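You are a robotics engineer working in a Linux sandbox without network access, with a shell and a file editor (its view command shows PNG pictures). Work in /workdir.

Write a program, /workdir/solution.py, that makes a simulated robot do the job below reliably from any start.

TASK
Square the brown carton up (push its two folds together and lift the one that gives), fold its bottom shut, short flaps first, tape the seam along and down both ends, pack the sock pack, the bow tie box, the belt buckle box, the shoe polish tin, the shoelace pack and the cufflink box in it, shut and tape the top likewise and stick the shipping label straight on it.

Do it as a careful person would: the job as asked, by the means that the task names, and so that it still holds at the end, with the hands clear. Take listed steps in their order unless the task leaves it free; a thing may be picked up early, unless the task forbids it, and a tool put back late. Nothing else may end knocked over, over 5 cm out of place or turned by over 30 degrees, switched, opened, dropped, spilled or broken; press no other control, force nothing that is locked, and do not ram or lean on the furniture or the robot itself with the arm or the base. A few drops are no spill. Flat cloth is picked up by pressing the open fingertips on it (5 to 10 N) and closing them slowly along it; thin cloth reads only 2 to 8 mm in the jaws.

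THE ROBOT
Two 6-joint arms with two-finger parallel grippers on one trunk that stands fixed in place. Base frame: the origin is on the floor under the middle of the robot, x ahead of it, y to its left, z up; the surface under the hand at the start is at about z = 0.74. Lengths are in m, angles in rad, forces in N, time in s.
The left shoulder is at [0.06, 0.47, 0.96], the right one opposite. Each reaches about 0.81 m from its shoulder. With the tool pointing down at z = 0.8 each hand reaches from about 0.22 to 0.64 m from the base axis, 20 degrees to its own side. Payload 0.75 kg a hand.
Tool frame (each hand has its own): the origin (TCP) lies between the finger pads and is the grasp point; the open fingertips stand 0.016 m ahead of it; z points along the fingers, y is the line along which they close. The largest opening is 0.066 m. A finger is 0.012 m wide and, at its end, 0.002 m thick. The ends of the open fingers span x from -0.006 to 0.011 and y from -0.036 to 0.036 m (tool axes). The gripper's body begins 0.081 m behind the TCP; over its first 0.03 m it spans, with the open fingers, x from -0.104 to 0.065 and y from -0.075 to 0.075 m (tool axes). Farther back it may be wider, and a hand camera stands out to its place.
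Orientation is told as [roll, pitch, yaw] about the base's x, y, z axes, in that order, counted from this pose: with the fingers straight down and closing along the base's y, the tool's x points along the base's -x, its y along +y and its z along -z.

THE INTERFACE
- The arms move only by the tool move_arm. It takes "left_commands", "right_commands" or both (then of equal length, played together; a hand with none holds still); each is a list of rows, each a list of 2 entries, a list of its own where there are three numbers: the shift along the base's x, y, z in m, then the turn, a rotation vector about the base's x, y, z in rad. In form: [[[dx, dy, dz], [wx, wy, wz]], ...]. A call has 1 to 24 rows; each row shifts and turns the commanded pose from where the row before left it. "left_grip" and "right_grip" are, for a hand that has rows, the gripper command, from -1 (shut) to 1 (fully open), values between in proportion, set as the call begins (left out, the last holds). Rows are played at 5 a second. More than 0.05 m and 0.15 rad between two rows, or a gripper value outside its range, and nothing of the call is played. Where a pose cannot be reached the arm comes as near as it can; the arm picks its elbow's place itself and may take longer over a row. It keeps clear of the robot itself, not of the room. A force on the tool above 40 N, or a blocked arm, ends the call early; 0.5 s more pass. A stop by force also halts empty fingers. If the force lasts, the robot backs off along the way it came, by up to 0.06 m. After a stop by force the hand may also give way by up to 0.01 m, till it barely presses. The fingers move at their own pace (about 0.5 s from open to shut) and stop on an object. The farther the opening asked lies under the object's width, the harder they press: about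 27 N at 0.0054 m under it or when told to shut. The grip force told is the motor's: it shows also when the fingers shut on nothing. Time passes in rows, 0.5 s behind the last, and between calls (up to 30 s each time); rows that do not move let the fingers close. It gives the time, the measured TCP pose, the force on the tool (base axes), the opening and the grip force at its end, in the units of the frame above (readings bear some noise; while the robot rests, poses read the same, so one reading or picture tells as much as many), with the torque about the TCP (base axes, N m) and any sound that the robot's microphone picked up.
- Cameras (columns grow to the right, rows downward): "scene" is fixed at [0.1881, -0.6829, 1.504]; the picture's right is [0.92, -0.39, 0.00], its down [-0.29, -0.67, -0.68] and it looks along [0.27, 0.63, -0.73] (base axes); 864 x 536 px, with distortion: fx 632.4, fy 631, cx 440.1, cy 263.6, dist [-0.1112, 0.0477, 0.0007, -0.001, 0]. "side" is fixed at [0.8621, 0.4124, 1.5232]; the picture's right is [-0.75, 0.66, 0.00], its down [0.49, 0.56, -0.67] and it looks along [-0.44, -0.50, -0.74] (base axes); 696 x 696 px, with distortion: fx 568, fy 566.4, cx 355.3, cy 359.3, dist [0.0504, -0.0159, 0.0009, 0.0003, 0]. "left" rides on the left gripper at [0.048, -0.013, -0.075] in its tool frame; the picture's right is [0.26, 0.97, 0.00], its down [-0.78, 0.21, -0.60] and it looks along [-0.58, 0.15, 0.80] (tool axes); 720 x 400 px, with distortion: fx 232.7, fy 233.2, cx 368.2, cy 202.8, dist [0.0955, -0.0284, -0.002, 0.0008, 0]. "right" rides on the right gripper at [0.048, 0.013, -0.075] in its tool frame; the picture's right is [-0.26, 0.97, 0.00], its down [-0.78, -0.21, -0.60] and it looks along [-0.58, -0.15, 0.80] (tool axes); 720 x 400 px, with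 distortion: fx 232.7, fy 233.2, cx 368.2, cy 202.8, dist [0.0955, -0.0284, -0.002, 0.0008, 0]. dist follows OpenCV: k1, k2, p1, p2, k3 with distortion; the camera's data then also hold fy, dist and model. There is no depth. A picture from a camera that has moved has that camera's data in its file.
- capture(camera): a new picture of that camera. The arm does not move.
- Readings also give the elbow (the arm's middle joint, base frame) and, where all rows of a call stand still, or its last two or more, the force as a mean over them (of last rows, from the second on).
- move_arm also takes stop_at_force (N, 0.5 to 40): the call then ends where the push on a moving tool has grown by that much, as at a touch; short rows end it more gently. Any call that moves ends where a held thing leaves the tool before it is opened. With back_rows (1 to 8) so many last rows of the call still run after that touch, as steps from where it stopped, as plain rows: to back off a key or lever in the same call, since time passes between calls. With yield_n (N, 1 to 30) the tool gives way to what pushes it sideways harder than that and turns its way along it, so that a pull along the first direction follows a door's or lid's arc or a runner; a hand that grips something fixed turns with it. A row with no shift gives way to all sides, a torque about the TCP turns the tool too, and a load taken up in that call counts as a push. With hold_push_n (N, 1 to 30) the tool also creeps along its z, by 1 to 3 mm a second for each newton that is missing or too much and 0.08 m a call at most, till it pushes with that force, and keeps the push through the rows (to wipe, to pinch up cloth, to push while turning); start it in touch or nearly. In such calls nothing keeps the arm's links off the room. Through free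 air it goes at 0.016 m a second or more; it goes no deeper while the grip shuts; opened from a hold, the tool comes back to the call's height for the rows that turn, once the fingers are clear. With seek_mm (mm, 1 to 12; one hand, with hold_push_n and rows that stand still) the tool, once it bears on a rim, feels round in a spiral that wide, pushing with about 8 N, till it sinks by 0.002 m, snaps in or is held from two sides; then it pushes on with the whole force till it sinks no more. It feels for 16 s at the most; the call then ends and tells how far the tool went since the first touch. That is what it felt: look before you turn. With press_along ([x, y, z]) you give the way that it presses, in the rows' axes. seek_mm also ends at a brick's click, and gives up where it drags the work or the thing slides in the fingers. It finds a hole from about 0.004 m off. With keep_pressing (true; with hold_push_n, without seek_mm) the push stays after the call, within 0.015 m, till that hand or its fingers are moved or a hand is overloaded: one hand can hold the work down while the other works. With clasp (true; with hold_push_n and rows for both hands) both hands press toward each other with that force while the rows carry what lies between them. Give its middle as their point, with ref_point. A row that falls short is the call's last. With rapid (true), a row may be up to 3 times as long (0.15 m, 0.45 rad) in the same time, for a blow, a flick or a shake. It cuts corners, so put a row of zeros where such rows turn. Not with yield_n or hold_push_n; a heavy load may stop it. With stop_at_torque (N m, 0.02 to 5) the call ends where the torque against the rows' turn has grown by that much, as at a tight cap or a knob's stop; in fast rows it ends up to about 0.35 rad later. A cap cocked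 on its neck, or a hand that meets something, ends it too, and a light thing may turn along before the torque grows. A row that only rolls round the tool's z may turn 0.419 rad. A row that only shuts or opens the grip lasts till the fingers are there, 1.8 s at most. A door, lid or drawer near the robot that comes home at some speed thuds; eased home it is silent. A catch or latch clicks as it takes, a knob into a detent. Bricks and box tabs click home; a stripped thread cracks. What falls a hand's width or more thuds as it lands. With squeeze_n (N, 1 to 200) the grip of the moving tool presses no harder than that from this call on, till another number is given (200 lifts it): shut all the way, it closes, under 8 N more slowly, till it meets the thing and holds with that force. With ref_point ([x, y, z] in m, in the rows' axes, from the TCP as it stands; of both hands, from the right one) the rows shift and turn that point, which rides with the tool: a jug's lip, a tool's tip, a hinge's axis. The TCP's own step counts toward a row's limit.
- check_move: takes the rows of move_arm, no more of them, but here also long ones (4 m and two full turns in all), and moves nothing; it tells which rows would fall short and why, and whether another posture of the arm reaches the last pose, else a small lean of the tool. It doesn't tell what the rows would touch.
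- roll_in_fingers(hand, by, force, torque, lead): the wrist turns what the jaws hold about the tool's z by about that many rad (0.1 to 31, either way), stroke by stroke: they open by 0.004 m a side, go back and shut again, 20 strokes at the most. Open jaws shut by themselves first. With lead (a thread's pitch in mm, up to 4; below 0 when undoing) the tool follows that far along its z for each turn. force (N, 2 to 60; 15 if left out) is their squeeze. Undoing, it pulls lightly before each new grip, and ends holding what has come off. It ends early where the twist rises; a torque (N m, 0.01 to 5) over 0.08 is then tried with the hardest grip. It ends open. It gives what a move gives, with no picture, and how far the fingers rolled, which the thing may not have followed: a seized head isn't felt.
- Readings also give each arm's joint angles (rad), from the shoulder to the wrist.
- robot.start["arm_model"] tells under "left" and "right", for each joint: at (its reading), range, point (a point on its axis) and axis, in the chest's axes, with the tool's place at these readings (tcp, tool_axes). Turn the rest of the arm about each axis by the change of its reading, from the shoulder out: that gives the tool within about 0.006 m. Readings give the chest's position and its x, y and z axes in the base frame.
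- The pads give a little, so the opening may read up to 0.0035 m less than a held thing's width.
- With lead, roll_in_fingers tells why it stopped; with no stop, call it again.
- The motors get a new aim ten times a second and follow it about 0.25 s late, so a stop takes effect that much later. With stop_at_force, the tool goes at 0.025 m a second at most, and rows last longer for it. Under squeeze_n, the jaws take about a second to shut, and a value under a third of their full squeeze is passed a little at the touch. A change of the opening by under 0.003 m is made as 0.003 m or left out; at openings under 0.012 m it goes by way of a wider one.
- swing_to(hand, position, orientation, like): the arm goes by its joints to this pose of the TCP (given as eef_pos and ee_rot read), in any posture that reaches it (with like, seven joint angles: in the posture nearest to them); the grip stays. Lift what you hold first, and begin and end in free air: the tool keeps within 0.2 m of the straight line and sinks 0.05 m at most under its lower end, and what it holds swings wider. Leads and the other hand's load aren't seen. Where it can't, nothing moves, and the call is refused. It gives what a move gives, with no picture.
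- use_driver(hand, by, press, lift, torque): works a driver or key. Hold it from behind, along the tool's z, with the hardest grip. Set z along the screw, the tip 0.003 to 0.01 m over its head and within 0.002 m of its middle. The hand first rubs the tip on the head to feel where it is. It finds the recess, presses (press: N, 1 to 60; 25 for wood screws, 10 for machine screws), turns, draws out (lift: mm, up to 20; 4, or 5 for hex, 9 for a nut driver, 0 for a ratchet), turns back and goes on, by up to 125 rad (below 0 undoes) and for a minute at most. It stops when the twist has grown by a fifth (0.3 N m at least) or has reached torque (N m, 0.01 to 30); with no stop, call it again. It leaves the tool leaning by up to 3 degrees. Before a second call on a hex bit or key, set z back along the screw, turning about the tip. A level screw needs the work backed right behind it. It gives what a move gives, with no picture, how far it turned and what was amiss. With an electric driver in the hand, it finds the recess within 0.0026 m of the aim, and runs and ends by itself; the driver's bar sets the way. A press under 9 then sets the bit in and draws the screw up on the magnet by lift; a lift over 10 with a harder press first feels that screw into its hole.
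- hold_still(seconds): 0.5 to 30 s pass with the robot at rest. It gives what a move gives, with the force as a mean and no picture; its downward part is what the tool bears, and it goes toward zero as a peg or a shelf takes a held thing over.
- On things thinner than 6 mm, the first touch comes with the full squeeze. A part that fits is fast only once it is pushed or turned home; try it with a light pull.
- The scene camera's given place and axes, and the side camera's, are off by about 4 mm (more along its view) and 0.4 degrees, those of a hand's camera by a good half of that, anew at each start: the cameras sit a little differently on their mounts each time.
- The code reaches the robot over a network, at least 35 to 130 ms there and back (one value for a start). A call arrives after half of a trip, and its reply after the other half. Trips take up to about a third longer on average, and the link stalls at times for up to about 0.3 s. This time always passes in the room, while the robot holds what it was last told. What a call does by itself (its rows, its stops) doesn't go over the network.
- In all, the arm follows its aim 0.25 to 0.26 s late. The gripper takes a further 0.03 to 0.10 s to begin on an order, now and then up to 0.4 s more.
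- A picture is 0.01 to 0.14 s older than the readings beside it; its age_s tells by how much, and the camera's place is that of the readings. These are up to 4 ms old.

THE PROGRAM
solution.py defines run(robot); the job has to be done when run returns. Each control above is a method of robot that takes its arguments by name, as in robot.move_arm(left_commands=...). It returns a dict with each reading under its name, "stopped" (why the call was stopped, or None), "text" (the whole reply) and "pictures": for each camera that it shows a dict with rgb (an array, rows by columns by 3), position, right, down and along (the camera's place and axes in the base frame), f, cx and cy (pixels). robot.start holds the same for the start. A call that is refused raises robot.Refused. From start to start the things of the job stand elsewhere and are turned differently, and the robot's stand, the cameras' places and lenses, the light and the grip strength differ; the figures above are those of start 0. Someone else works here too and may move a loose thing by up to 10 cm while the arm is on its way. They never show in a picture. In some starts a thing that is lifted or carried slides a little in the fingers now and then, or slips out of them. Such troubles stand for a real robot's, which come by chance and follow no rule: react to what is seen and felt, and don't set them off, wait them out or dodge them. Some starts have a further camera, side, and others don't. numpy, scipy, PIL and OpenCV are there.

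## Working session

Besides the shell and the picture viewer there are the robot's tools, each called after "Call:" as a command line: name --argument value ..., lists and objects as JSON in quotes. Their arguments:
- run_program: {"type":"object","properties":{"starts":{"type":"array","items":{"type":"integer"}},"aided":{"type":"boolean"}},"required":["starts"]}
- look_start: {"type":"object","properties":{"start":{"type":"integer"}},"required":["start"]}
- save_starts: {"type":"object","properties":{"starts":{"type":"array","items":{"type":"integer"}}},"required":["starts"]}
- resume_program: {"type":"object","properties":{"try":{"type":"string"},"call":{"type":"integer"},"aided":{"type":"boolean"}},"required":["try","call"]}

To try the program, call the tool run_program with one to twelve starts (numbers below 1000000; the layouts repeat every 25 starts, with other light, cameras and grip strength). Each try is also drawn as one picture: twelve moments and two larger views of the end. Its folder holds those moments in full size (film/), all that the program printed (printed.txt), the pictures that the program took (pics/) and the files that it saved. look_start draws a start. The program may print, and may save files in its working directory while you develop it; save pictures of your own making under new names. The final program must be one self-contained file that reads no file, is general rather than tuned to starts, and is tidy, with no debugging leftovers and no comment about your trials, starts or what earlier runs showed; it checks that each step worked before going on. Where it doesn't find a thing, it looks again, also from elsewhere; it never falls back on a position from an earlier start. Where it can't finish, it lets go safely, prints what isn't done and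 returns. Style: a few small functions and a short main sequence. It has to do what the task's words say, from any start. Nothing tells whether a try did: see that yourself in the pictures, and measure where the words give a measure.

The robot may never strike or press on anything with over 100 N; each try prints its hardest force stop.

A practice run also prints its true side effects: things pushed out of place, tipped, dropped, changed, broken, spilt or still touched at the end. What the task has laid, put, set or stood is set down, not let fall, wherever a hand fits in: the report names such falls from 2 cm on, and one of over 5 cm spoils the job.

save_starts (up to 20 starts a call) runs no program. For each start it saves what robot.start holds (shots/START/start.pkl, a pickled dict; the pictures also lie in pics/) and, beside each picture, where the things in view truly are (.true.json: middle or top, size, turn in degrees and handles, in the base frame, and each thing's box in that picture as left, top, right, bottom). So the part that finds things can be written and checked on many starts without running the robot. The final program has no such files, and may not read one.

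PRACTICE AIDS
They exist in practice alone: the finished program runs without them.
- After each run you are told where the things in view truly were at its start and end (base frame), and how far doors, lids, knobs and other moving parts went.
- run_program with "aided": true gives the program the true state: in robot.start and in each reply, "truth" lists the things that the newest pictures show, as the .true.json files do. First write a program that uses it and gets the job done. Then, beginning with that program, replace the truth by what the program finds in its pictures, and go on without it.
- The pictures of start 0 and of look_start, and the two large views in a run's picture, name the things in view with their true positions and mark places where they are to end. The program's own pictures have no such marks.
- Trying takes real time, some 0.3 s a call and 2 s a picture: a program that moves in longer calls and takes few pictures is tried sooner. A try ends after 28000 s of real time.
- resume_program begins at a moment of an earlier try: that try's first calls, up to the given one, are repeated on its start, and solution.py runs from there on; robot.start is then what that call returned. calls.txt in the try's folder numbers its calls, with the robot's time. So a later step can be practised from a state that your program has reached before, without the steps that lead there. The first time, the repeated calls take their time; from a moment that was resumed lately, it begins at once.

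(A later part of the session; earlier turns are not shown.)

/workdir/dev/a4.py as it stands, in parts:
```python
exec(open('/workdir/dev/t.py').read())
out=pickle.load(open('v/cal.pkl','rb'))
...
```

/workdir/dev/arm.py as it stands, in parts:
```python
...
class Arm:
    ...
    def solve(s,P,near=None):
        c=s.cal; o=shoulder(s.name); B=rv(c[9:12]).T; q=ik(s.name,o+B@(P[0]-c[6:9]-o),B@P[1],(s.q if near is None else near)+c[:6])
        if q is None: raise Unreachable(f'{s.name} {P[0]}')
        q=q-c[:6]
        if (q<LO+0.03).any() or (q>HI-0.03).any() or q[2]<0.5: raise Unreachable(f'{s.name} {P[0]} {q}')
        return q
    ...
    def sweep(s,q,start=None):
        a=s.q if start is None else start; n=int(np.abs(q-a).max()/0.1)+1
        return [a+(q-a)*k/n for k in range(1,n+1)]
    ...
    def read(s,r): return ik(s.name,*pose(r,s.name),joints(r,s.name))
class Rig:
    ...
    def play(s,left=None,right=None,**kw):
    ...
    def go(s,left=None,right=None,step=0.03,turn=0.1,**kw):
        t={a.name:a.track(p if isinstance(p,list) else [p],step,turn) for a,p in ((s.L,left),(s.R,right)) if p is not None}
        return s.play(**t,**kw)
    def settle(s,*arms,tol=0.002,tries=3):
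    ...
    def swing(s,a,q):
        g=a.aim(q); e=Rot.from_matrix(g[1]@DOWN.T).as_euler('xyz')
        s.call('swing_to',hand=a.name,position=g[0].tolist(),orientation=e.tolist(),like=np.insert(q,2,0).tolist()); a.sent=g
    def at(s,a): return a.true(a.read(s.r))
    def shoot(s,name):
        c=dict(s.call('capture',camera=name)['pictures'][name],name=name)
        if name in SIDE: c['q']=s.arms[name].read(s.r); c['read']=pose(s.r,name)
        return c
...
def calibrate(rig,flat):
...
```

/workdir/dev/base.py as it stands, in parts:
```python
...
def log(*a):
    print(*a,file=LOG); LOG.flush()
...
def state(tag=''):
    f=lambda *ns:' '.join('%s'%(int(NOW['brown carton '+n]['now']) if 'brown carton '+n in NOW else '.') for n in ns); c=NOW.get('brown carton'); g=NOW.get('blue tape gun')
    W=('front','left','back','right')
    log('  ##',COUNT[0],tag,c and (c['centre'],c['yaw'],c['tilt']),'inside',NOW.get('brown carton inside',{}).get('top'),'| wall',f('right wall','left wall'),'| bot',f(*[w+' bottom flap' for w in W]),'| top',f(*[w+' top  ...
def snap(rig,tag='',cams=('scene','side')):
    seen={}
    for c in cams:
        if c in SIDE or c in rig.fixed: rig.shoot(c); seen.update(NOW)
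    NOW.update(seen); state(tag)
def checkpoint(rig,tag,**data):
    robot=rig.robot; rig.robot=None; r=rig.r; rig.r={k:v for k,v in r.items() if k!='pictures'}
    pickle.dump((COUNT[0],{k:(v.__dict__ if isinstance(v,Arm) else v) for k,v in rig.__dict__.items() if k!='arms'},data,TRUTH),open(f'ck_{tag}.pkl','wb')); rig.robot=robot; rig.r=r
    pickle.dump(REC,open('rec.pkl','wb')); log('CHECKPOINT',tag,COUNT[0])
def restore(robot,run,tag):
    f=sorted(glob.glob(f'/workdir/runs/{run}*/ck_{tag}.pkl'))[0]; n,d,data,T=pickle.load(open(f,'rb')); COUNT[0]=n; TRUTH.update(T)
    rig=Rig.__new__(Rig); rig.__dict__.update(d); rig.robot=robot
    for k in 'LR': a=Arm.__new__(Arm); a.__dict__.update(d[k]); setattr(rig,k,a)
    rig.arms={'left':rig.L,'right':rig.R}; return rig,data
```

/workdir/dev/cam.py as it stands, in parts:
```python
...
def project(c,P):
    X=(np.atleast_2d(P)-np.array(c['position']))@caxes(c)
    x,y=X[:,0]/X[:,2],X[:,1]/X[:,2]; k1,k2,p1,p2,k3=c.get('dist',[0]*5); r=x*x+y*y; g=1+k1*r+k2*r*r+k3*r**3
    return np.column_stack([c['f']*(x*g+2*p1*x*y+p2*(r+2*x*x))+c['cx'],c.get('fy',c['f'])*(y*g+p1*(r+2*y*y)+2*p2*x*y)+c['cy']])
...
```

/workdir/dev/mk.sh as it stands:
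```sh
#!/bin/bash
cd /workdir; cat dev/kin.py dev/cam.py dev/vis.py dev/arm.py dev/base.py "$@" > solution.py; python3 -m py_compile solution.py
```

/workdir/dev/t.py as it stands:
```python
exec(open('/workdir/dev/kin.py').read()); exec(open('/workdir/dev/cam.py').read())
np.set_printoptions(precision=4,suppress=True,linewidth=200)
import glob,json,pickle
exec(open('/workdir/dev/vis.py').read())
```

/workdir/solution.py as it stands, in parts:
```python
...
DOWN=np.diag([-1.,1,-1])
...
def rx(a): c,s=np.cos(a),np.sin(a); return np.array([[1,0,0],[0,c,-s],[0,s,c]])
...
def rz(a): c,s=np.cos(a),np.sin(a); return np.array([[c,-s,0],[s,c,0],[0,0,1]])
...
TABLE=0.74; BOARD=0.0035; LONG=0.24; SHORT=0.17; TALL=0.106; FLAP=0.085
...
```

```bash
cd /workdir; grep -v capture runs/006*/log.txt | cut -c1-170 | sed 's/  */ /g'
```

```text
1 l at [0.346 0.5 1.073] err [-3 1 0] rot [ 5 -3 0] F [6.0, 0.2, 4.7] w 0.066 q [-0.1 -0.36 1.91 -0. 1.4 0. ]
2 r at [ 0.346 -0.499 1.072] err [-3 0 0] rot [ 0 -2 4] F [6.7, 1.3, 4.1] w 0.066 q [-0.1 -0.36 1.91 0. 1.4 -0.01]
3 r at [ 0.384 -0.177 0.987] err [-5 0 0] rot [-6 -1 6] F [-9.0, -8.2, -2.6] w 0.066 q [ 0.74 0.43 1.22 -0.01 1.7 -0.02]
5 r at [ 0.313 -0.143 0.941] err [-2 -1 0] rot [ 2 -1 -1] F [6.5, 6.2, -1.2] w 0.066 q [0.84 0.08 1.92 0.19 0.86 1.27]
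7 r at [ 0.257 -0.182 0.924] err [ 0 -3 0] rot [-3 1 3] F [3.8, 6.7, -2.0] w 0.066 q [ 1.11 -0.03 2.12 -0.32 0.9 0.98]
9 r at [ 0.384 -0.298 0.921] err [-2 0 -1] rot [ 1 5 -8] F [-3.6, -0.6, 0.1] w 0.066 q [ 0.35 0.03 2.05 0.33 0.92 -1.04]
11 r at [ 0.423 -0.223 0.947] err [-2 -2 -1] rot [-5 -1 5] F [-6.2, -4.5, 0.0] w 0.066 q [ 0.66 0.15 1.8 -0.18 0.91 -1.3 ]
13 r at [ 0.425 -0.107 0.923] err [-1 -1 2] rot [-5 -2 6] F [-6.5, -8.6, -0.7] w 0.066 q [ 0.95 0.46 1.47 -0.53 1.05 -1.78]
15 r at [ 0.301 -0.261 0.907] err [-1 -2 -1] rot [-2 -1 1] F [4.5, 5.7, -0.8] w 0.066 q [ 0.7 -0.19 2.37 0.03 0.59 -0.08]
17 r at [ 0.346 -0.498 1.072] err [-3 1 0] rot [-8 -7 -1] F [0.1, 0.3, -4.6] w 0.066 q [-0.09 -0.37 1.92 -0.01 1.39 0.01]
18 l at [0.349 0.028 1.002] err [-4 1 3] rot [ 3 2 -6] F [-9.9, 13.1, -5.7] w 0.066 q [ 0.99 0.57 0.93 0. 1.55 -0.03]
20 l at [0.434 0.01 0.955] err [0 2 1] rot [ 4 -5 2] F [1.1, -1.9, 3.3] w 0.066 q [ 0.94 0.6 1.1 -0.19 1.05 -1.28]
22 l at [0.432 0.065 0.923] err [-1 2 0] rot [3 6 2] F [10.9, -10.6, 0.3] w 0.066 q [ 0.74 0.59 1.2 0.25 1.17 -0.79]
24 l at [ 0.275 -0.018 0.924] err [-3 2 1] rot [ 3 -1 -5] F [3.0, -8.7, -1.5] w 0.066 q [ 1.24 0.52 1.31 -0.25 1.11 0.76]
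26 l at [ 0.324 -0.069 0.944] err [0 2 3] rot [-3 3 6] F [-9.2, 16.0, -2.7] w 0.066 q [1.06 0.73 0.88 0.16 1.25 1.32]
28 l at [ 0.39 -0.061 0.921] err [-2 3 0] rot [0 9 7] F [11.6, -12.6, -1.6] w 0.066 q [0.87 0.69 1.15 0.64 0.87 1.69]
30 l at [0.341 0.047 0.907] err [0 1 0] rot [-1 -1 -1] F [7.2, -10.2, -2.3] w 0.066 q [ 0.98 0.37 1.64 0.02 0.77 -0.04]
32 l at [0.347 0.495 1.073] err [-2 -4 0] rot [5 0 4] F [6.7, 0.9, 3.4] w 0.066 q [-0.08 -0.36 1.91 -0.01 1.4 0.02]
calib [ 0.4299 -0.0363 -0.0056] 0.94603629417383 2045 
 [ 2. -9. 0. -12. -38. 15. -7. -0. -4. 1. 5. -1. 1. -3. -2. -2. -1. 0.] 
 [-6. 18. -8. 54. 5. -1. 4. -8. -1. 10. -8. -2. -2. -0. 3. -1. -5. -0.] 
 [ 0. 4. 4. -2. -3. 2. 1. -1. -1. -3. 2. -4.]
cpu 7.678229856
CHECKPOINT cal 34
35 l at [0.41 0.109 1.09 ] err [-4 -3 1] rot [-3 7 -3] F [-8.4, 5.0, -2.7] w 0.066 q [ 0.5 0.23 1.42 0.88 1.24 -1.21]
36 r at [ 0.397 -0.082 1.002] err [-3 -2 2] rot [-2 -1 2] F [-9.3, -11.2, -5.3] w 0.066 q [ 0.88 0.6 0.88 -0.06 1.66 0.87]
37 r at [ 0.401 -0.08 1. ] err [1 0 0] rot [-4 6 -5] F [-10.4, -12.5, -4.4] w 0.066 q [ 0.88 0.62 0.84 -0.05 1.68 0.87]
39 r at [ 0.402 -0.078 1. ] err [2 2 0] rot [3 8 2] F [-5.5, -5.4, -1.7] w 0.066 q [ 0.87 0.63 0.83 -0.05 1.68 -0.7 ]
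40 r at [ 0.402 -0.082 0.996] err [ 2 -2 -4] rot [-3 -5 -8] F [12.1, 13.4, 2.3] w 0.066 q [ 0.88 0.61 0.88 -0.06 1.65 -0.69]
41 r at [ 0.398 -0.08 1.003] err [-2 0 3] rot [-4 -1 0] F [-7.9, -10.6, -5.5] w 0.066 q [ 0.88 0.61 0.85 -0.06 1.68 -0.7 ]
42 r at [ 0.4 -0.079 1.001] err [0 1 1] rot [ 8 -4 11] F [-1.2, 0.2, 1.5] w 0.066 q [ 0.88 0.61 0.86 -0.05 1.66 -0.71]
43 r at [ 0.4 -0.08 1.001] err [0 0 1] rot [ 0 2 -4] F [-10.2, -12.5, -4.7] w 0.066 q [ 0.88 0.61 0.85 -0.05 1.67 -0.7 ]
45 r at [ 0.4 -0.08 1.002] err [0 0 2] rot [-2 -2 -6] F [-10.8, -12.8, -4.5] w 0.0 q [ 0.88 0.61 0.85 -0.06 1.67 -0.69]
CHECKPOINT end 46
```

```bash
cd /workdir; python3 - <<'EOF'
exec(open('dev/t.py').read())
ims=[]
for f in sorted(glob.glob('runs/006*/hand*.pkl')):
    c,(p,R)=pickle.load(open(f,'rb')); a=0 if len(ims)==0 else 1; res=0.0005
    us=np.arange(-0.13,0.13,res); zs=np.arange(-0.25,0.04,res); Z,U=np.meshgrid(zs,us,indexing='ij')
    uv=project(c,p+U.reshape(-1,1)*R[:,a]+Z.reshape(-1,1)*R[:,2]).astype(np.float32).reshape(Z.shape+(2,))
    im=cv2.remap(c['rgb'],uv[...,0],uv[...,1],cv2.INTER_CUBIC)[:,:,::-1]; im=(255*(im/255.)**0.5).astype(np.uint8).copy()
    for z in np.arange(-0.24,0.04,0.02): v=int((z+0.25)/res); im[v,::4]=(0,255,255); cv2.putText(im,'%.2f'%z,(0,v-2),0,0.4,(0,255,255))
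    for y in np.arange(-0.12,0.13,0.02): u=int((y+0.13)/res); im[::4,u]=(0,255,255); cv2.putText(im,'%.2f'%y,(u-18,12),0,0.35,(0,255,255))
    ims.append(im); print(R.T@(c['position']-p))
cv2.imwrite('v/m.png',np.hstack(ims))
EOF
```

```text
[ 0.0079  0.2792 -0.103 ]
[-0.2796  0.0062 -0.1011]
[-0.2794  0.0065 -0.1008]
```

View /workdir/v/m.png

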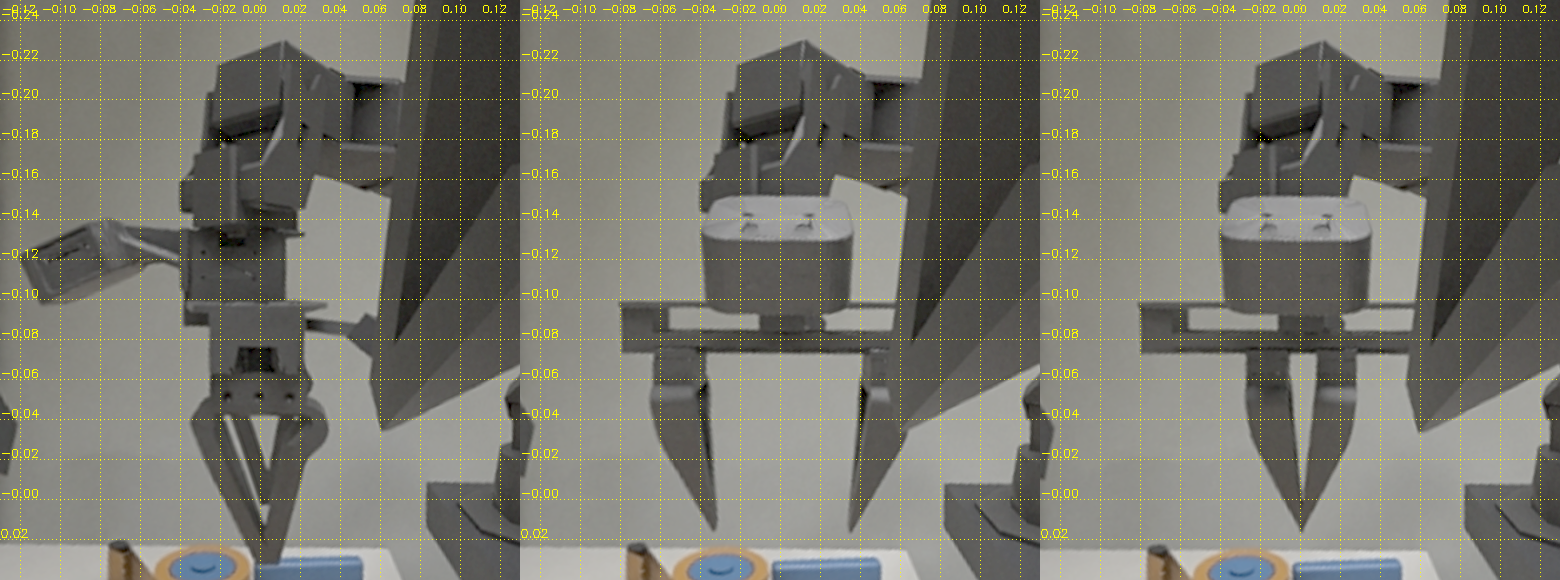

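```bash
cd /workdir
cat > dev/e4.py <<'EOF'
def tip(P,R,y=0): return (np.array(P,float)-R@[0.002,y,0.016],R)
def run(robot):
    rig,d=restore(robot,'006','cal'); L,R=rig.L,rig.R; f=d['flat']; C=rz(f[2]); o=np.array([f[0],f[1],TABLE]); W=lambda x,y,z:o+C@[x,y,z]; n0=np.array([0,0,1.5,0,1,0]); rad=np.radians
    Lp=lambda t,y=0.123,z=0.0:tip(W(0,y,z),C@rx(-rad(t))@DOWN)
    def Rp(a,t,depth,push):
        M=C@rx(rad(t))@DOWN; D=W(0,-0.12-0.17*np.cos(rad(a)),0.0035+0.17*np.sin(rad(a)))
        return tip(D+M[:,2]*depth+C@[0,push,0],M,-0.033)
    up=lambda P,z:(P[0]+[0,0,z],P[1])
    rig.play(left=L.sweep(L.solve(up(Lp(25,0.13),0.08),n0)),right=R.sweep(R.solve(up(Rp(2,15,0.007,-0.012),0.08),n0)),left_grip=-1,right_grip=1)
    rig.go(left=Lp(25,0.13,0.006),right=Rp(2,15,0.005,-0.012)); rig.settle(L,R)
    rig.go(left=Lp(25,0.123,-0.003),right=Rp(2,15,0.007,0.0),step=0.005); rig.go(right=Rp(2,15,0.007,0.008),step=0.005); snap(rig,'push')
    for a,t,dep,push,lt in [(8,15,0.008,0.007,25),(20,20,0.012,0.004,25),(40,30,0.02,0,30),(60,40,0.03,0,40),(80,45,0.04,0,45)]:
        rig.go(left=Lp(lt,0.123,-0.003),right=Rp(a,t,dep,push),step=0.01); snap(rig,a)
    checkpoint(rig,'up',flat=f)
    rig.go(right=[Rp(a,45,0.04,0) for a in (90,100)],left=Lp(47,0.125,0.015),step=0.01); snap(rig,100)
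    rig.go(right=[Rp(a,45,0.04,0) for a in (90,80,70,60)],step=0.01); snap(rig,'back60')
    rig.go(right=Rp(60,45,-0.05,-0.03),step=0.01); snap(rig,'free')
    checkpoint(rig,'end')
EOF
dev/mk.sh dev/e4.py; cat > dev/lg <<'EOF'
#!/bin/bash
d=$(ls -d /workdir/runs/* | sort -V | tail -1); [ -n "$2" ] && d=$(ls -d /workdir/runs/$2* | head -1)
grep -v capture $d/log.txt | grep -E "${1:-.}" | sed 's/  */ /g; s/, /,/g' | cut -c1-${W:-210}; tail -5 $d/printed.txt
EOF
chmod +x dev/lg
```

```text
(no output)
```

Call:
resume_program --try "006_start24" --call 34 --aided true

```text
start 24: the program ran to its end; ended at 84 s after 33 calls; force stops 0; side effects: prize label is still touched; picture: runs/007_start24/film.png
truly, at the start (base frame, m): brown carton middle [0.43, -0.035, 0.742], turned -90.0 degrees; sock pack middle [0.289, 0.184, 0.759], turned 62.0 degrees; brown carton inside top [0.383, -0.035, 0.828], turned -90.0 degrees; bow tie box middle [0.507, 0.162, 0.753], turned 92.0 degrees; belt buckle box middle [0.39, 0.277, 0.752], turned -87.0 degrees; shoe polish tin middle [0.467, 0.264, 0.751], turned 97.0 degrees; shoelace pack middle [0.601, 0.116, 0.75], turned -1.0 degrees; cufflink box middle [0.305, 0.275, 0.755], turned -95.0 degrees; shipping label middle [0.59, 0.225, 0.815], turned -90.0 degrees; small sail middle [0.355, 0.381, 0.779], turned -90.0 degrees; small sail middle [0.355, 0.436, 0.779], turned -90.0 degrees; topmast middle [0.49, 0.355, 0.783], turned -70.0 degrees; brown carton front bottom flap middle [0.334, -0.035, 0.742], turned to 0.0 degrees (shut 90.0, open 0.0); brown carton back bottom flap middle [0.334, -0.205, 0.752], turned to 0.0 degrees (shut 90.0, open 0.0); brown carton left bottom flap middle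 [0.338, 0.0, 0.749], turned to 0.0 degrees (shut 90.0, open 0.0); brown carton back wall middle [0.43, -0.205, 0.752], turned to 178.0 degrees (shut 90.0, open 0.0)
truly, at the end (base frame, m): brown carton middle [0.428, -0.02, 0.742], turned -90.0 degrees; sock pack middle [0.289, 0.184, 0.759], turned 62.0 degrees; brown carton inside top [0.38, -0.02, 0.829], turned -90.0 degrees; bow tie box middle [0.507, 0.163, 0.753], turned 92.0 degrees; belt buckle box middle [0.39, 0.277, 0.752], turned -87.0 degrees; shoe polish tin middle [0.467, 0.264, 0.751], turned 97.0 degrees; shoelace pack middle [0.602, 0.129, 0.75], turned -20.0 degrees; cufflink box middle [0.305, 0.275, 0.755], turned -95.0 degrees; shipping label middle [0.59, 0.225, 0.816], turned -90.0 degrees; brown carton left wall middle [0.428, 0.015, 0.749], turned to 2.0 degrees (shut 90.0, open 0.0); brown carton left bottom flap middle [0.335, 0.016, 0.748], turned to 0.4 degrees (shut 90.0, open 0.0); brown carton left top flap middle [0.52, 0.014, 0.748], turned to 0.4 degrees (shut 90.0, open 0.0); brown carton front bottom flap middle [0.331, -0.02, 0.742], turned to -0.0 degrees (shut 90.0, open 0.0); brown carton front top flap middle [0.524, -0.021, 0.742], turned to -0.0 degrees (shut 90.0, open 0.0); label feeder middle [0.616, 0.225, 0.777], turned -90.0 degrees; brown carton right wall middle [0.426, -0.225, 0.745], turned to 2.0 degrees (shut 90.0, open 0.0)
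truly, parts that move: brown carton front bottom flap turns from 90 (shut) to 0 (open) degrees: 0 at the start, 0 to 0 on the way, -0 at the end; brown carton back bottom flap turns from 90 (shut) to 0 (open) degrees: 0 at the start, 0 to 0 on the way, 0 at the end; brown carton left bottom flap turns from 90 (shut) to 0 (open) degrees: 0 at the start, 0 to 0.4 on the way, 0.4 at the end; brown carton back wall turns from 90 (shut) to 0 (open) degrees: 178 at the start, 177.7 to 178 on the way, 178 at the end; brown carton right wall turns from 90 (shut) to 0 (open) degrees: 2 at the start, 2 to 2.3 on the way, 2 at the end; brown carton back top flap turns from 90 (shut) to 0 (open) degrees: 0 at the start, 0 to 0 on the way, 0 at the end; brown carton right top flap turns from 90 (shut) to 0 (open) degrees: -0 at the start, -0 to -0 on the way, -0 at the end; brown carton left wall turns from 90 (shut) to 0 (open) degrees: 2 at the start, 2 to 2.3 on the way, 2 at the end
```

```bash
cd /workdir; dev/lg; dev/mont.py 0 side 0.55 5
```

```text
35 l at [0.429 0.1 0.834] err [-4 0 0] rot [-1 4 5] F [-9.5,6.3,2.9] w 0.0 q [0.64 0.6 1.53 0.5 0.85 0.33]
35 r at [ 0.425 -0.31 0.847] err [-5 -1 1] rot [ 0 5 -6] F [1.1,-0.7,2.7] w 0.066 q [0.32 0.3 1.95 0.27 0.84 0.11]
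36 l at [0.431 0.099 0.76 ] err [-2 -2 0] rot [-3 -1 -6] F [2.4,-1.8,2.7] w 0.0 q [0.64 0.75 1.53 0.59 0.71 0.2 ]
36 r at [ 0.427 -0.309 0.769] err [-4 0 0] rot [-6 7 -2] F [1.5,1.1,3.6] w 0.066 q [0.32 0.48 1.98 0.35 0.64 0. ]
37 l at [0.435 0.103 0.759] err [ 2 3 -1] rot [-1 4 8] F [-8.4,5.9,3.3] w 0.0 q [0.63 0.75 1.53 0.59 0.71 0.2 ]
37 r at [ 0.431 -0.307 0.77 ] err [0 2 1] rot [ 7 -5 8] F [-6.5,-1.4,3.0] w 0.066 q [ 0.32 0.49 1.97 0.37 0.63 -0.03]
38 l at [0.431 0.1 0.759] err [-1 0 -1] rot [ 4 5 -1] F [-2.2,2.1,-6.2] w 0.0 q [0.64 0.75 1.53 0.58 0.72 0.21]
38 r at [ 0.431 -0.31 0.768] err [ 0 -1 -1] rot [-6 -2 -1] F [-7.0,-1.9,3.2] w 0.066 q [ 0.32 0.49 1.97 0.35 0.63 -0. ]
39 l at [0.432 0.1 0.76 ] err [-1 0 -1] rot [ 3 -2 -4] F [-0.9,0.9,-4.8] w 0.0 q [0.64 0.75 1.53 0.58 0.71 0.21]
40 l at [0.433 0.093 0.755] err [ 0 -1 4] rot [-4 -6 3] F [-8.3,6.7,3.4] w 0.0 q [0.65 0.77 1.51 0.59 0.7 0.21]
40 r at [ 0.433 -0.3 0.767] err [ 3 -3 0] rot [-5 -1 -9] F [-7.2,-2.9,3.0] w 0.066 q [0.34 0.51 1.95 0.34 0.63 0.03]
41 r at [ 0.434 -0.296 0.765] err [ 4 -8 -2] rot [-10 -1 -16] F [-3.6,-4.9,4.0] w 0.066 q [0.35 0.51 1.94 0.34 0.63 0.06]
 ## 43 push ([0.43,-0.034,0.742],-90.0,0) inside [0.383,-0.034,0.829] | wall 2 2 | bot . 0 0 0 | top . 0 0 0 | gun None
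44 l at [0.434 0.093 0.754] err [1 0 3] rot [-4 -6 5] F [-6.7,7.0,3.9] w 0.0 q [0.65 0.77 1.51 0.59 0.7 0.21]
44 r at [ 0.435 -0.295 0.783] err [ 4 -7 0] rot [-3 -6 -8] F [2.0,-2.5,-7.2] w 0.066 q [0.35 0.47 1.94 0.32 0.67 0.07]
 ## 46 8 ([0.431,-0.033,0.747],-90.0,3) inside [0.384,-0.029,0.834] | wall . 2 | bot . 0 0 0 | top . 0 0 . | gun None
47 l at [0.435 0.094 0.755] err [2 1 3] rot [-4 -8 5] F [-6.9,7.4,3.1] w 0.0 q [0.65 0.77 1.51 0.59 0.7 0.21]
47 r at [ 0.433 -0.293 0.815] err [ 2 -10 -2] rot [-14 0 -17] F [7.2,-0.1,-4.2] w 0.066 q [0.32 0.39 1.95 0.41 0.73 0. ]
 ## 49 20 ([0.431,-0.031,0.756],-90.0,7) inside [0.384,-0.021,0.842] | wall . 2 | bot . 0 0 0 | top . 0 0 . | gun None
50 l at [0.44 0.105 0.754] err [ 7 10 3] rot [ 4 -1 21] F [7.7,-3.5,-6.4] w 0.0 q [0.6 0.76 1.57 0.76 0.67 0.03]
50 r at [ 0.439 -0.268 0.865] err [ 8 -12 0] rot [ -9 -6 -21] F [0.7,-2.4,-5.8] w 0.066 q [ 0.3 0.32 1.92 0.61 0.84 -0.12]
 ## 52 40 ([0.436,-0.019,0.773],-90.0,15) inside [0.389,0.004,0.857] | wall . 2 | bot . 0 0 0 | top . 0 0 . | gun None
53 l at [0.437 0.103 0.752] err [5 6 3] rot [-1 -3 14] F [4.0,0.6,3.6] w 0.0 q [ 0.55 0.78 1.64 1.15 0.68 -0.38]
53 r at [ 0.435 -0.21 0.902] err [ 4 -3 1] rot [-3 -5 -7] F [0.2,-0.9,-5.8] w 0.066 q [ 0.37 0.3 1.88 0.82 0.87 -0.17]
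 ## 55 60 ([0.436,-0.015,0.793],-90.0,25) inside [0.389,0.023,0.871] | wall . 2 | bot . 0 0 0 | top . 0 0 . | gun None
56 l at [0.433 0.1 0.752] err [0 2 4] rot [ 5 -28 -29] F [-2.6,4.7,9.5] w 0.0 q [ 0.54 0.79 1.67 1.3 0.72 -0.58]
56 r at [ 0.467 -0.188 0.925] err [ 36 -42 8] rot [-16 -34 -91] F [-6.8,-25.7,13.4] w 0.0661 q [ 0.39 0.33 1.78 0.88 0.84 -0.12]
 ## 58 80 ([0.443,-0.015,0.801],-86.0,30) inside [0.393,0.025,0.876] | wall 2 2 | bot . 0 0 0 | top . 0 0 . | gun None
CHECKPOINT up 58
59 l at [0.426 0.116 0.753] err [ -7 15 -13] rot [ 39 -13 -37] F [-3.2,4.2,1.9] w 0.0 q [ 0.51 0.77 1.72 1.31 0.74 -0.61]
59 r at [ 0.488 -0.172 0.926] err [ 56 -86 9] rot [ -8 -41 -133] F [8.3,1.9,-1.2] w 0.066 q [ 0.41 0.39 1.69 0.87 0.81 -0.06]
 !! ['stopped in row 6 (right hand): the arm was blocked; the commanded pose is now the measured one']
 ## 61 100 ([0.443,0.002,0.801],-82.0,30) inside [0.39,0.038,0.876] | wall 2 2 | bot . 0 0 0 | top . . 0 . | gun None
62 r at [ 0.43 -0.201 0.913] err [-1 0 15] rot [ 21 -18 -9] F [8.8,4.0,-4.3] w 0.066 q [ 0.36 0.29 1.92 0.97 0.88 -0.31]
 ## 64 back60 ([0.428,-0.003,0.793],-90.0,25) inside [0.381,0.034,0.871] | wall 2 2 | bot . 0 0 0 | top . . 0 . | gun None
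65 r at [ 0.431 -0.293 0.975] err [ 0 1 14] rot [ 18 -15 -8] F [0.4,0.4,-4.5] w 0.066 q [ 0.12 0.12 1.92 0.83 1.14 -0.28]
 ## 67 free ([0.428,-0.02,0.742],-90.0,0) inside [0.38,-0.02,0.829] | wall 2 2 | bot 0 0 . . | top 0 0 . . | gun None
CHECKPOINT end 67
/workdir/runs/007_start24 10
```

View /workdir/v/m.png

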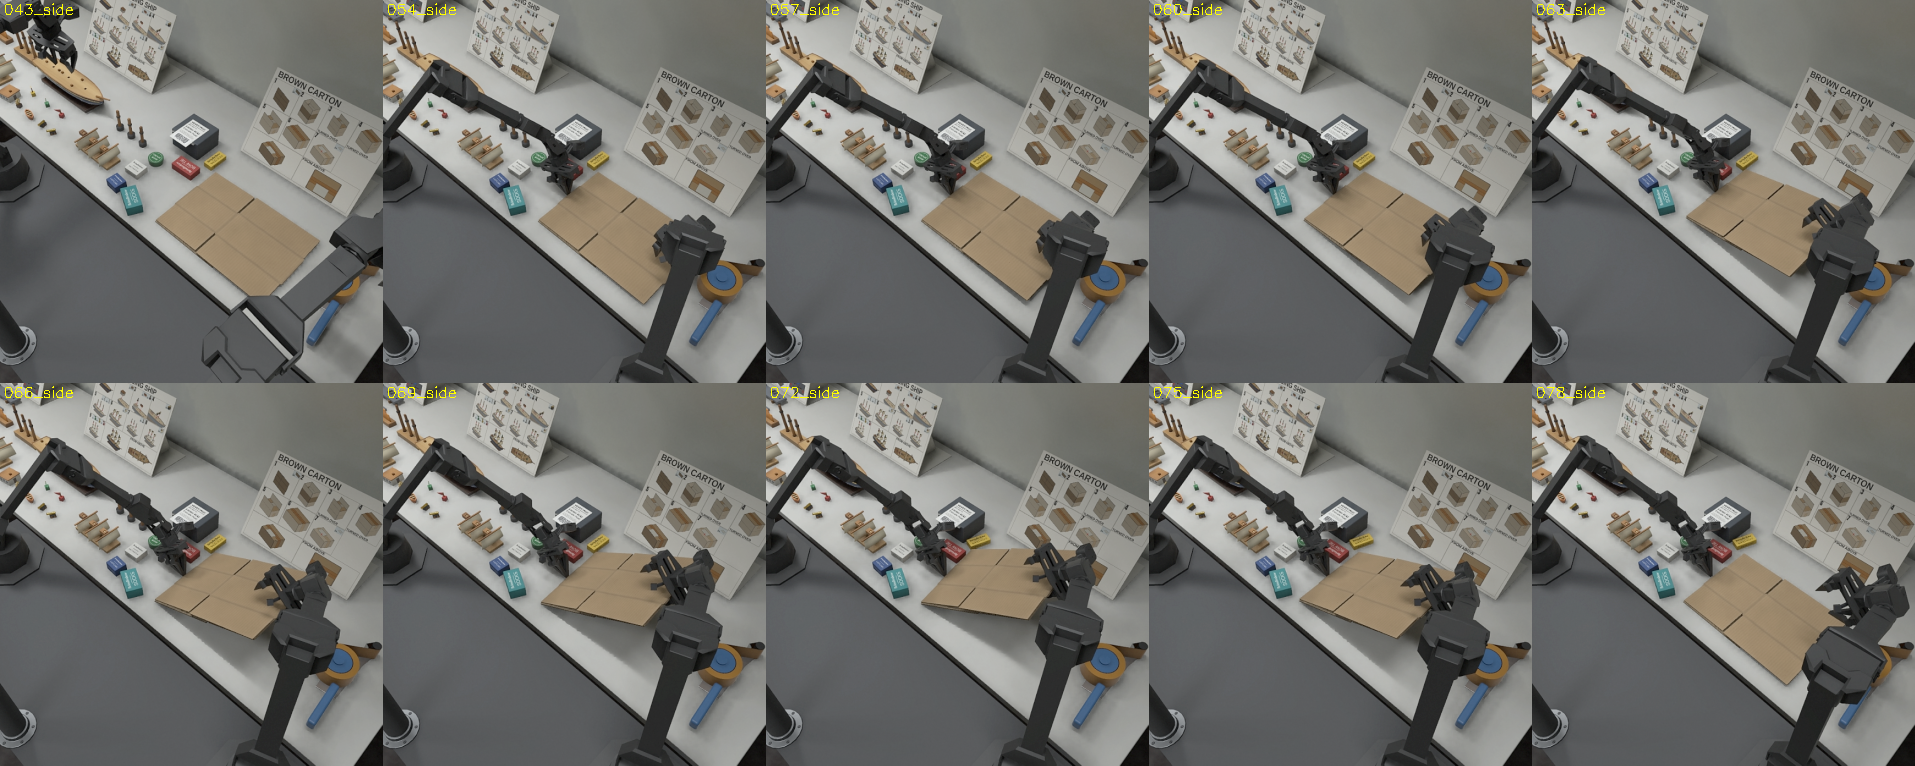

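```bash
cd /workdir; sed -i "s/'%s'%(int(NOW\['brown carton '+n\]\['now'\]) if/'%g'%(NOW['brown carton '+n]['now']) if/; s/'%g'%(NOW\['brown carton '+n\]\['now'\]) if 'brown carton '+n in NOW else '.')/('%g'%NOW['brown carton '+n]['now'] if 'brown carton '+n in NOW else '.')/" dev/base.py; grep -n "f=lambda" dev/base.py | cut -c1-200
cat > dev/e4.py <<'EOF'
def tip(P,R,y=0): return (np.array(P,float)-R@[0.002,y,0.016],R)
def run(robot):
    rig,d=restore(robot,'006','cal'); L,R=rig.L,rig.R; f=d['flat']; C=rz(f[2]); o=np.array([f[0],f[1],TABLE]); W=lambda x,y,z:o+C@[x,y,z]; n0=np.array([0,0,1.5,0,1,0]); rad=np.radians
    Lp=lambda t,y=0.123,z=0.0:tip(W(0,y,z),C@rx(-rad(t))@DOWN)
    Rp=lambda t,y,z:tip(W(0,-0.29+y,z),C@rx(rad(t))@DOWN)
    up=lambda P,z:(P[0]+[0,0,z],P[1])
    rig.play(left=L.sweep(L.solve(up(Lp(25,0.13),0.08),n0)),right=R.sweep(R.solve(up(Rp(22,-0.012,0),0.08),n0)),left_grip=-1,right_grip=-1)
    rig.go(left=Lp(22,0.13,0.006),right=Rp(22,-0.012,0.005)); rig.settle(L,R)
    rig.go(left=Lp(22,0.123,-0.002),right=Rp(22,0,0.002),step=0.005); snap(rig,'touch',['side'])
    for push,z in [(0.01,0.003),(0.02,0.004),(0.03,0.006),(0.04,0.01),(0.05,0.015),(0.055,0.03),(0.055,0.05)]:
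        ok=rig.go(left=Lp(22,0.123-push*0.7,-0.002),right=Rp(22,push,z),step=0.005); snap(rig,push,['side','left'] if push==0.03 else ['side'])
        if not ok: break
    rig.shoot('right')
    checkpoint(rig,'end')
EOF
dev/mk.sh dev/e4.py
```

```text
25:    f=lambda *ns:' '.join(('%g'%NOW['brown carton '+n]['now'] if 'brown carton '+n in NOW else '.') for n in ns); c=NOW.get('brown carton'); g=NOW.get('blue tape gun')
```

Call:
resume_program --try "006_start24" --call 34 --aided true

```text
start 24: the program ran to its end; ended at 72 s after 21 calls; force stops 1, the hardest at 40 N; side effects: prize carton is still touched; prize carton right is still touched; picture: runs/008_start24/film.png
truly, at the start (base frame, m): brown carton middle [0.43, -0.035, 0.742], turned -90.0 degrees; sock pack middle [0.289, 0.184, 0.759], turned 62.0 degrees; brown carton inside top [0.383, -0.035, 0.828], turned -90.0 degrees; bow tie box middle [0.507, 0.162, 0.753], turned 92.0 degrees; belt buckle box middle [0.39, 0.277, 0.752], turned -87.0 degrees; shoe polish tin middle [0.467, 0.264, 0.751], turned 97.0 degrees; shoelace pack middle [0.601, 0.116, 0.75], turned -1.0 degrees; cufflink box middle [0.305, 0.275, 0.755], turned -95.0 degrees; shipping label middle [0.59, 0.225, 0.815], turned -90.0 degrees; small sail middle [0.355, 0.381, 0.779], turned -90.0 degrees; small sail middle [0.355, 0.436, 0.779], turned -90.0 degrees; topmast middle [0.49, 0.355, 0.783], turned -70.0 degrees; brown carton front bottom flap middle [0.334, -0.035, 0.742], turned to 0.0 degrees (shut 90.0, open 0.0); brown carton back bottom flap middle [0.334, -0.205, 0.752], turned to 0.0 degrees (shut 90.0, open 0.0); brown carton left bottom flap middle [0.338, 0.0, 0.749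], turned to 0.0 degrees (shut 90.0, open 0.0); brown carton back wall middle [0.43, -0.205, 0.752], turned to 178.0 degrees (shut 90.0, open 0.0)
truly, at the end (base frame, m): brown carton middle [0.451, -0.035, 0.747], turned -90.0 degrees; sock pack middle [0.289, 0.184, 0.759], turned 62.0 degrees; brown carton inside top [0.404, -0.032, 0.833], turned -90.0 degrees; bow tie box middle [0.507, 0.162, 0.753], turned 92.0 degrees; belt buckle box middle [0.39, 0.277, 0.752], turned -87.0 degrees; shoe polish tin middle [0.467, 0.264, 0.751], turned 97.0 degrees; shoelace pack middle [0.601, 0.116, 0.75], turned -1.0 degrees; cufflink box middle [0.305, 0.275, 0.755], turned -95.0 degrees; shipping label middle [0.59, 0.225, 0.815], turned -90.0 degrees; brown carton left wall middle [0.451, 0.001, 0.757], turned to 5.2 degrees (shut 90.0, open 0.0); brown carton right wall middle [0.451, -0.24, 0.763], turned to 5.2 degrees (shut 90.0, open 0.0); blue tape gun middle [0.439, -0.443, 0.769], turned 5.0 degrees; brown carton left top flap middle [0.544, 0.001, 0.757], turned to 0.0 degrees (shut 90.0, open 0.0); brown carton back wall middle [0.451, -0.204, 0.773], turned to 174.8 degrees (shut 90.0, open 0.0); brown carton right bottom flap middle [0.358, -0.24, 0.763], turned to -0.0 degrees (shut 90.0, open 0.0); brown carton left bottom flap middle [0.359, 0.001, 0.757], turned to 0.0 degrees (shut 90.0, open 0.0)
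truly, parts that move: brown carton front bottom flap turns from 90 (shut) to 0 (open) degrees: 0 at the start, 0 to 0 on the way, 0 at the end; brown carton back bottom flap turns from 90 (shut) to 0 (open) degrees: 0 at the start, 0 to 0 on the way, 0 at the end; brown carton left bottom flap turns from 90 (shut) to 0 (open) degrees: 0 at the start, 0 to 0 on the way, 0 at the end; brown carton back wall turns from 90 (shut) to 0 (open) degrees: 178 at the start, 169.4 to 178 on the way, 174.8 at the end; brown carton left wall turns from 90 (shut) to 0 (open) degrees: 2 at the start, 2 to 10.6 on the way, 5.2 at the end; brown carton right wall turns from 90 (shut) to 0 (open) degrees: 2 at the start, 2 to 10.6 on the way, 5.2 at the end; brown carton right bottom flap turns from 90 (shut) to 0 (open) degrees: -0 at the start, -0 to -0 on the way, -0 at the end; brown carton left top flap turns from 90 (shut) to 0 (open) degrees: 0 at the start, 0 to 0 on the way, 0 at the end
```

```bash
cd /workdir; W=125 dev/lg | tail -n +6; dev/mont.py 0 left,right 1 2 - 1,3
```

```text
38 l at [0.432 0.095 0.754] err [0 2 1] rot [-1 0 3] F [-10.0,9.5,6.6] w 0.0 q [0.67 0.78 1.48 0.49 0.73 0.31]
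38 r at [ 0.433 -0.332 0.757] err [3 0 0] rot [ 1 -2 0] F [-7.0,-2.5,2.6] w 0.0 q [ 0.2 0.52 2.01 0.6 0.63 -0.34]
 ## 39 touch ([0.43,-0.035,0.742],-90.0,0) inside [0.383,-0.035,0.829] | wall 2 2 | bot . . . -0 | top . 0 . -0 | gun ([0.439
40 l at [0.434 0.093 0.754] err [1 7 1] rot [ 7 9 11] F [-12.9,15.1,9.5] w 0.0 q [0.67 0.79 1.46 0.47 0.75 0.34]
40 r at [ 0.437 -0.33 0.757] err [ 6 -8 -1] rot [ -1 -6 -19] F [-5.5,-7.3,6.3] w 0.0 q [ 0.2 0.53 2. 0.6 0.62 -0.32]
 ## 41 0.01 ([0.431,-0.032,0.742],-89.0,0) inside [0.384,-0.033,0.829] | wall 2 2 | bot . . . -0 | top . 0 . -0 | gun ([0.439
42 l at [0.438 0.093 0.754] err [ 5 14 1] rot [11 7 15] F [-12.9,18.2,11.2] w 0.0 q [0.66 0.8 1.44 0.46 0.76 0.35]
42 r at [ 0.438 -0.33 0.757] err [ 8 -18 -2] rot [ -4 -8 -30] F [-7.0,-11.5,3.9] w 0.0 q [ 0.2 0.53 2. 0.6 0.62 -0.31]
 ## 43 0.02 ([0.434,-0.033,0.742],-90.0,0) inside [0.387,-0.033,0.829] | wall 2 2 | bot . . . -0 | top . 0 . -0 | gun ([0.439
44 l at [0.444 0.092 0.754] err [11 20 1] rot [16 7 24] F [-13.4,21.6,12.9] w 0.0 q [0.66 0.81 1.41 0.44 0.78 0.37]
44 r at [ 0.442 -0.332 0.757] err [ 12 -29 -4] rot [-13 -14 -45] F [-7.3,-16.3,3.0] w 0.0 q [ 0.2 0.53 1.99 0.58 0.61 -0.28]
 ## 46 0.03 ([0.439,-0.034,0.742],-90.0,0) inside [0.392,-0.034,0.829] | wall 2 2 | bot . . . -0 | top . 0 . -0 | gun ([0.439
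47 l at [0.449 0.091 0.754] err [16 26 1] rot [24 7 33] F [-15.6,25.8,13.3] w 0.0 q [0.66 0.82 1.38 0.42 0.79 0.4 ]
47 r at [ 0.446 -0.333 0.762] err [ 16 -40 -3] rot [-21 -10 -68] F [-0.3,-20.3,-6.7] w 0.0 q [ 0.2 0.52 1.98 0.55 0.62 -0.23]
 ## 48 0.04 ([0.444,-0.035,0.743],-90.0,1) inside [0.397,-0.034,0.83] | wall 2 2 | bot . . . -0 | top . 0 . -0 | gun ([0.439,
49 l at [0.453 0.091 0.754] err [20 33 1] rot [30 9 40] F [-15.8,28.6,15.2] w 0.0 q [0.66 0.83 1.36 0.41 0.81 0.42]
49 r at [ 0.451 -0.332 0.767] err [ 20 -50 -3] rot [-26 -13 -82] F [1.2,-25.4,-0.7] w 0.0 q [ 0.21 0.51 1.96 0.53 0.63 -0.19]
 ## 50 0.05 ([0.448,-0.035,0.742],-90.0,0) inside [0.401,-0.035,0.829] | wall 5.5 5.5 | bot . . . -0 | top . 0 . -0 | gun ([0
51 l at [0.455 0.091 0.754] err [23 37 1] rot [31 10 46] F [-16.1,30.9,15.3] w 0.0 q [0.65 0.84 1.35 0.41 0.81 0.42]
51 r at [ 0.453 -0.33 0.782] err [ 23 -53 -3] rot [-24 -15 -82] F [-1.6,-25.8,-4.1] w 0.0 q [ 0.21 0.48 1.95 0.5 0.66 -0.15]
 ## 52 0.055 ([0.451,-0.035,0.742],-90.0,0) inside [0.404,-0.035,0.829] | wall 10.6 10.6 | bot . 0 . -0 | top . 0 . . | gun (
53 l at [0.455 0.091 0.754] err [23 36 1] rot [31 11 45] F [0.2,0.6,0.7] w 0.0 q [0.65 0.84 1.35 0.41 0.81 0.42]
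53 r at [ 0.453 -0.332 0.783] err [ 23 -54 -22] rot [-26 -15 -84] F [-3.5,-1.5,0.7] w 0.0 q [ 0.21 0.47 1.96 0.5 0.66 -0.14]
 !! ['stopped in row 1 (left hand): the force on the tool passed its limit at 40 N (the readings are from after the stop); th
 ## 54 0.055 ([0.451,-0.035,0.747],-90.0,2) inside [0.404,-0.032,0.833] | wall 5.2 5.2 | bot . 0 . -0 | top . 0 . . | gun ([0
CHECKPOINT end 55Traceback (most recent call last):
  File "/workdir/dev/mont.py", line 13, in <module>
    else: fs=[fs[int(x)] for x in sys.argv[6].split(',')]
              ~~^^^^^^^^
IndexError: list index out of range
```

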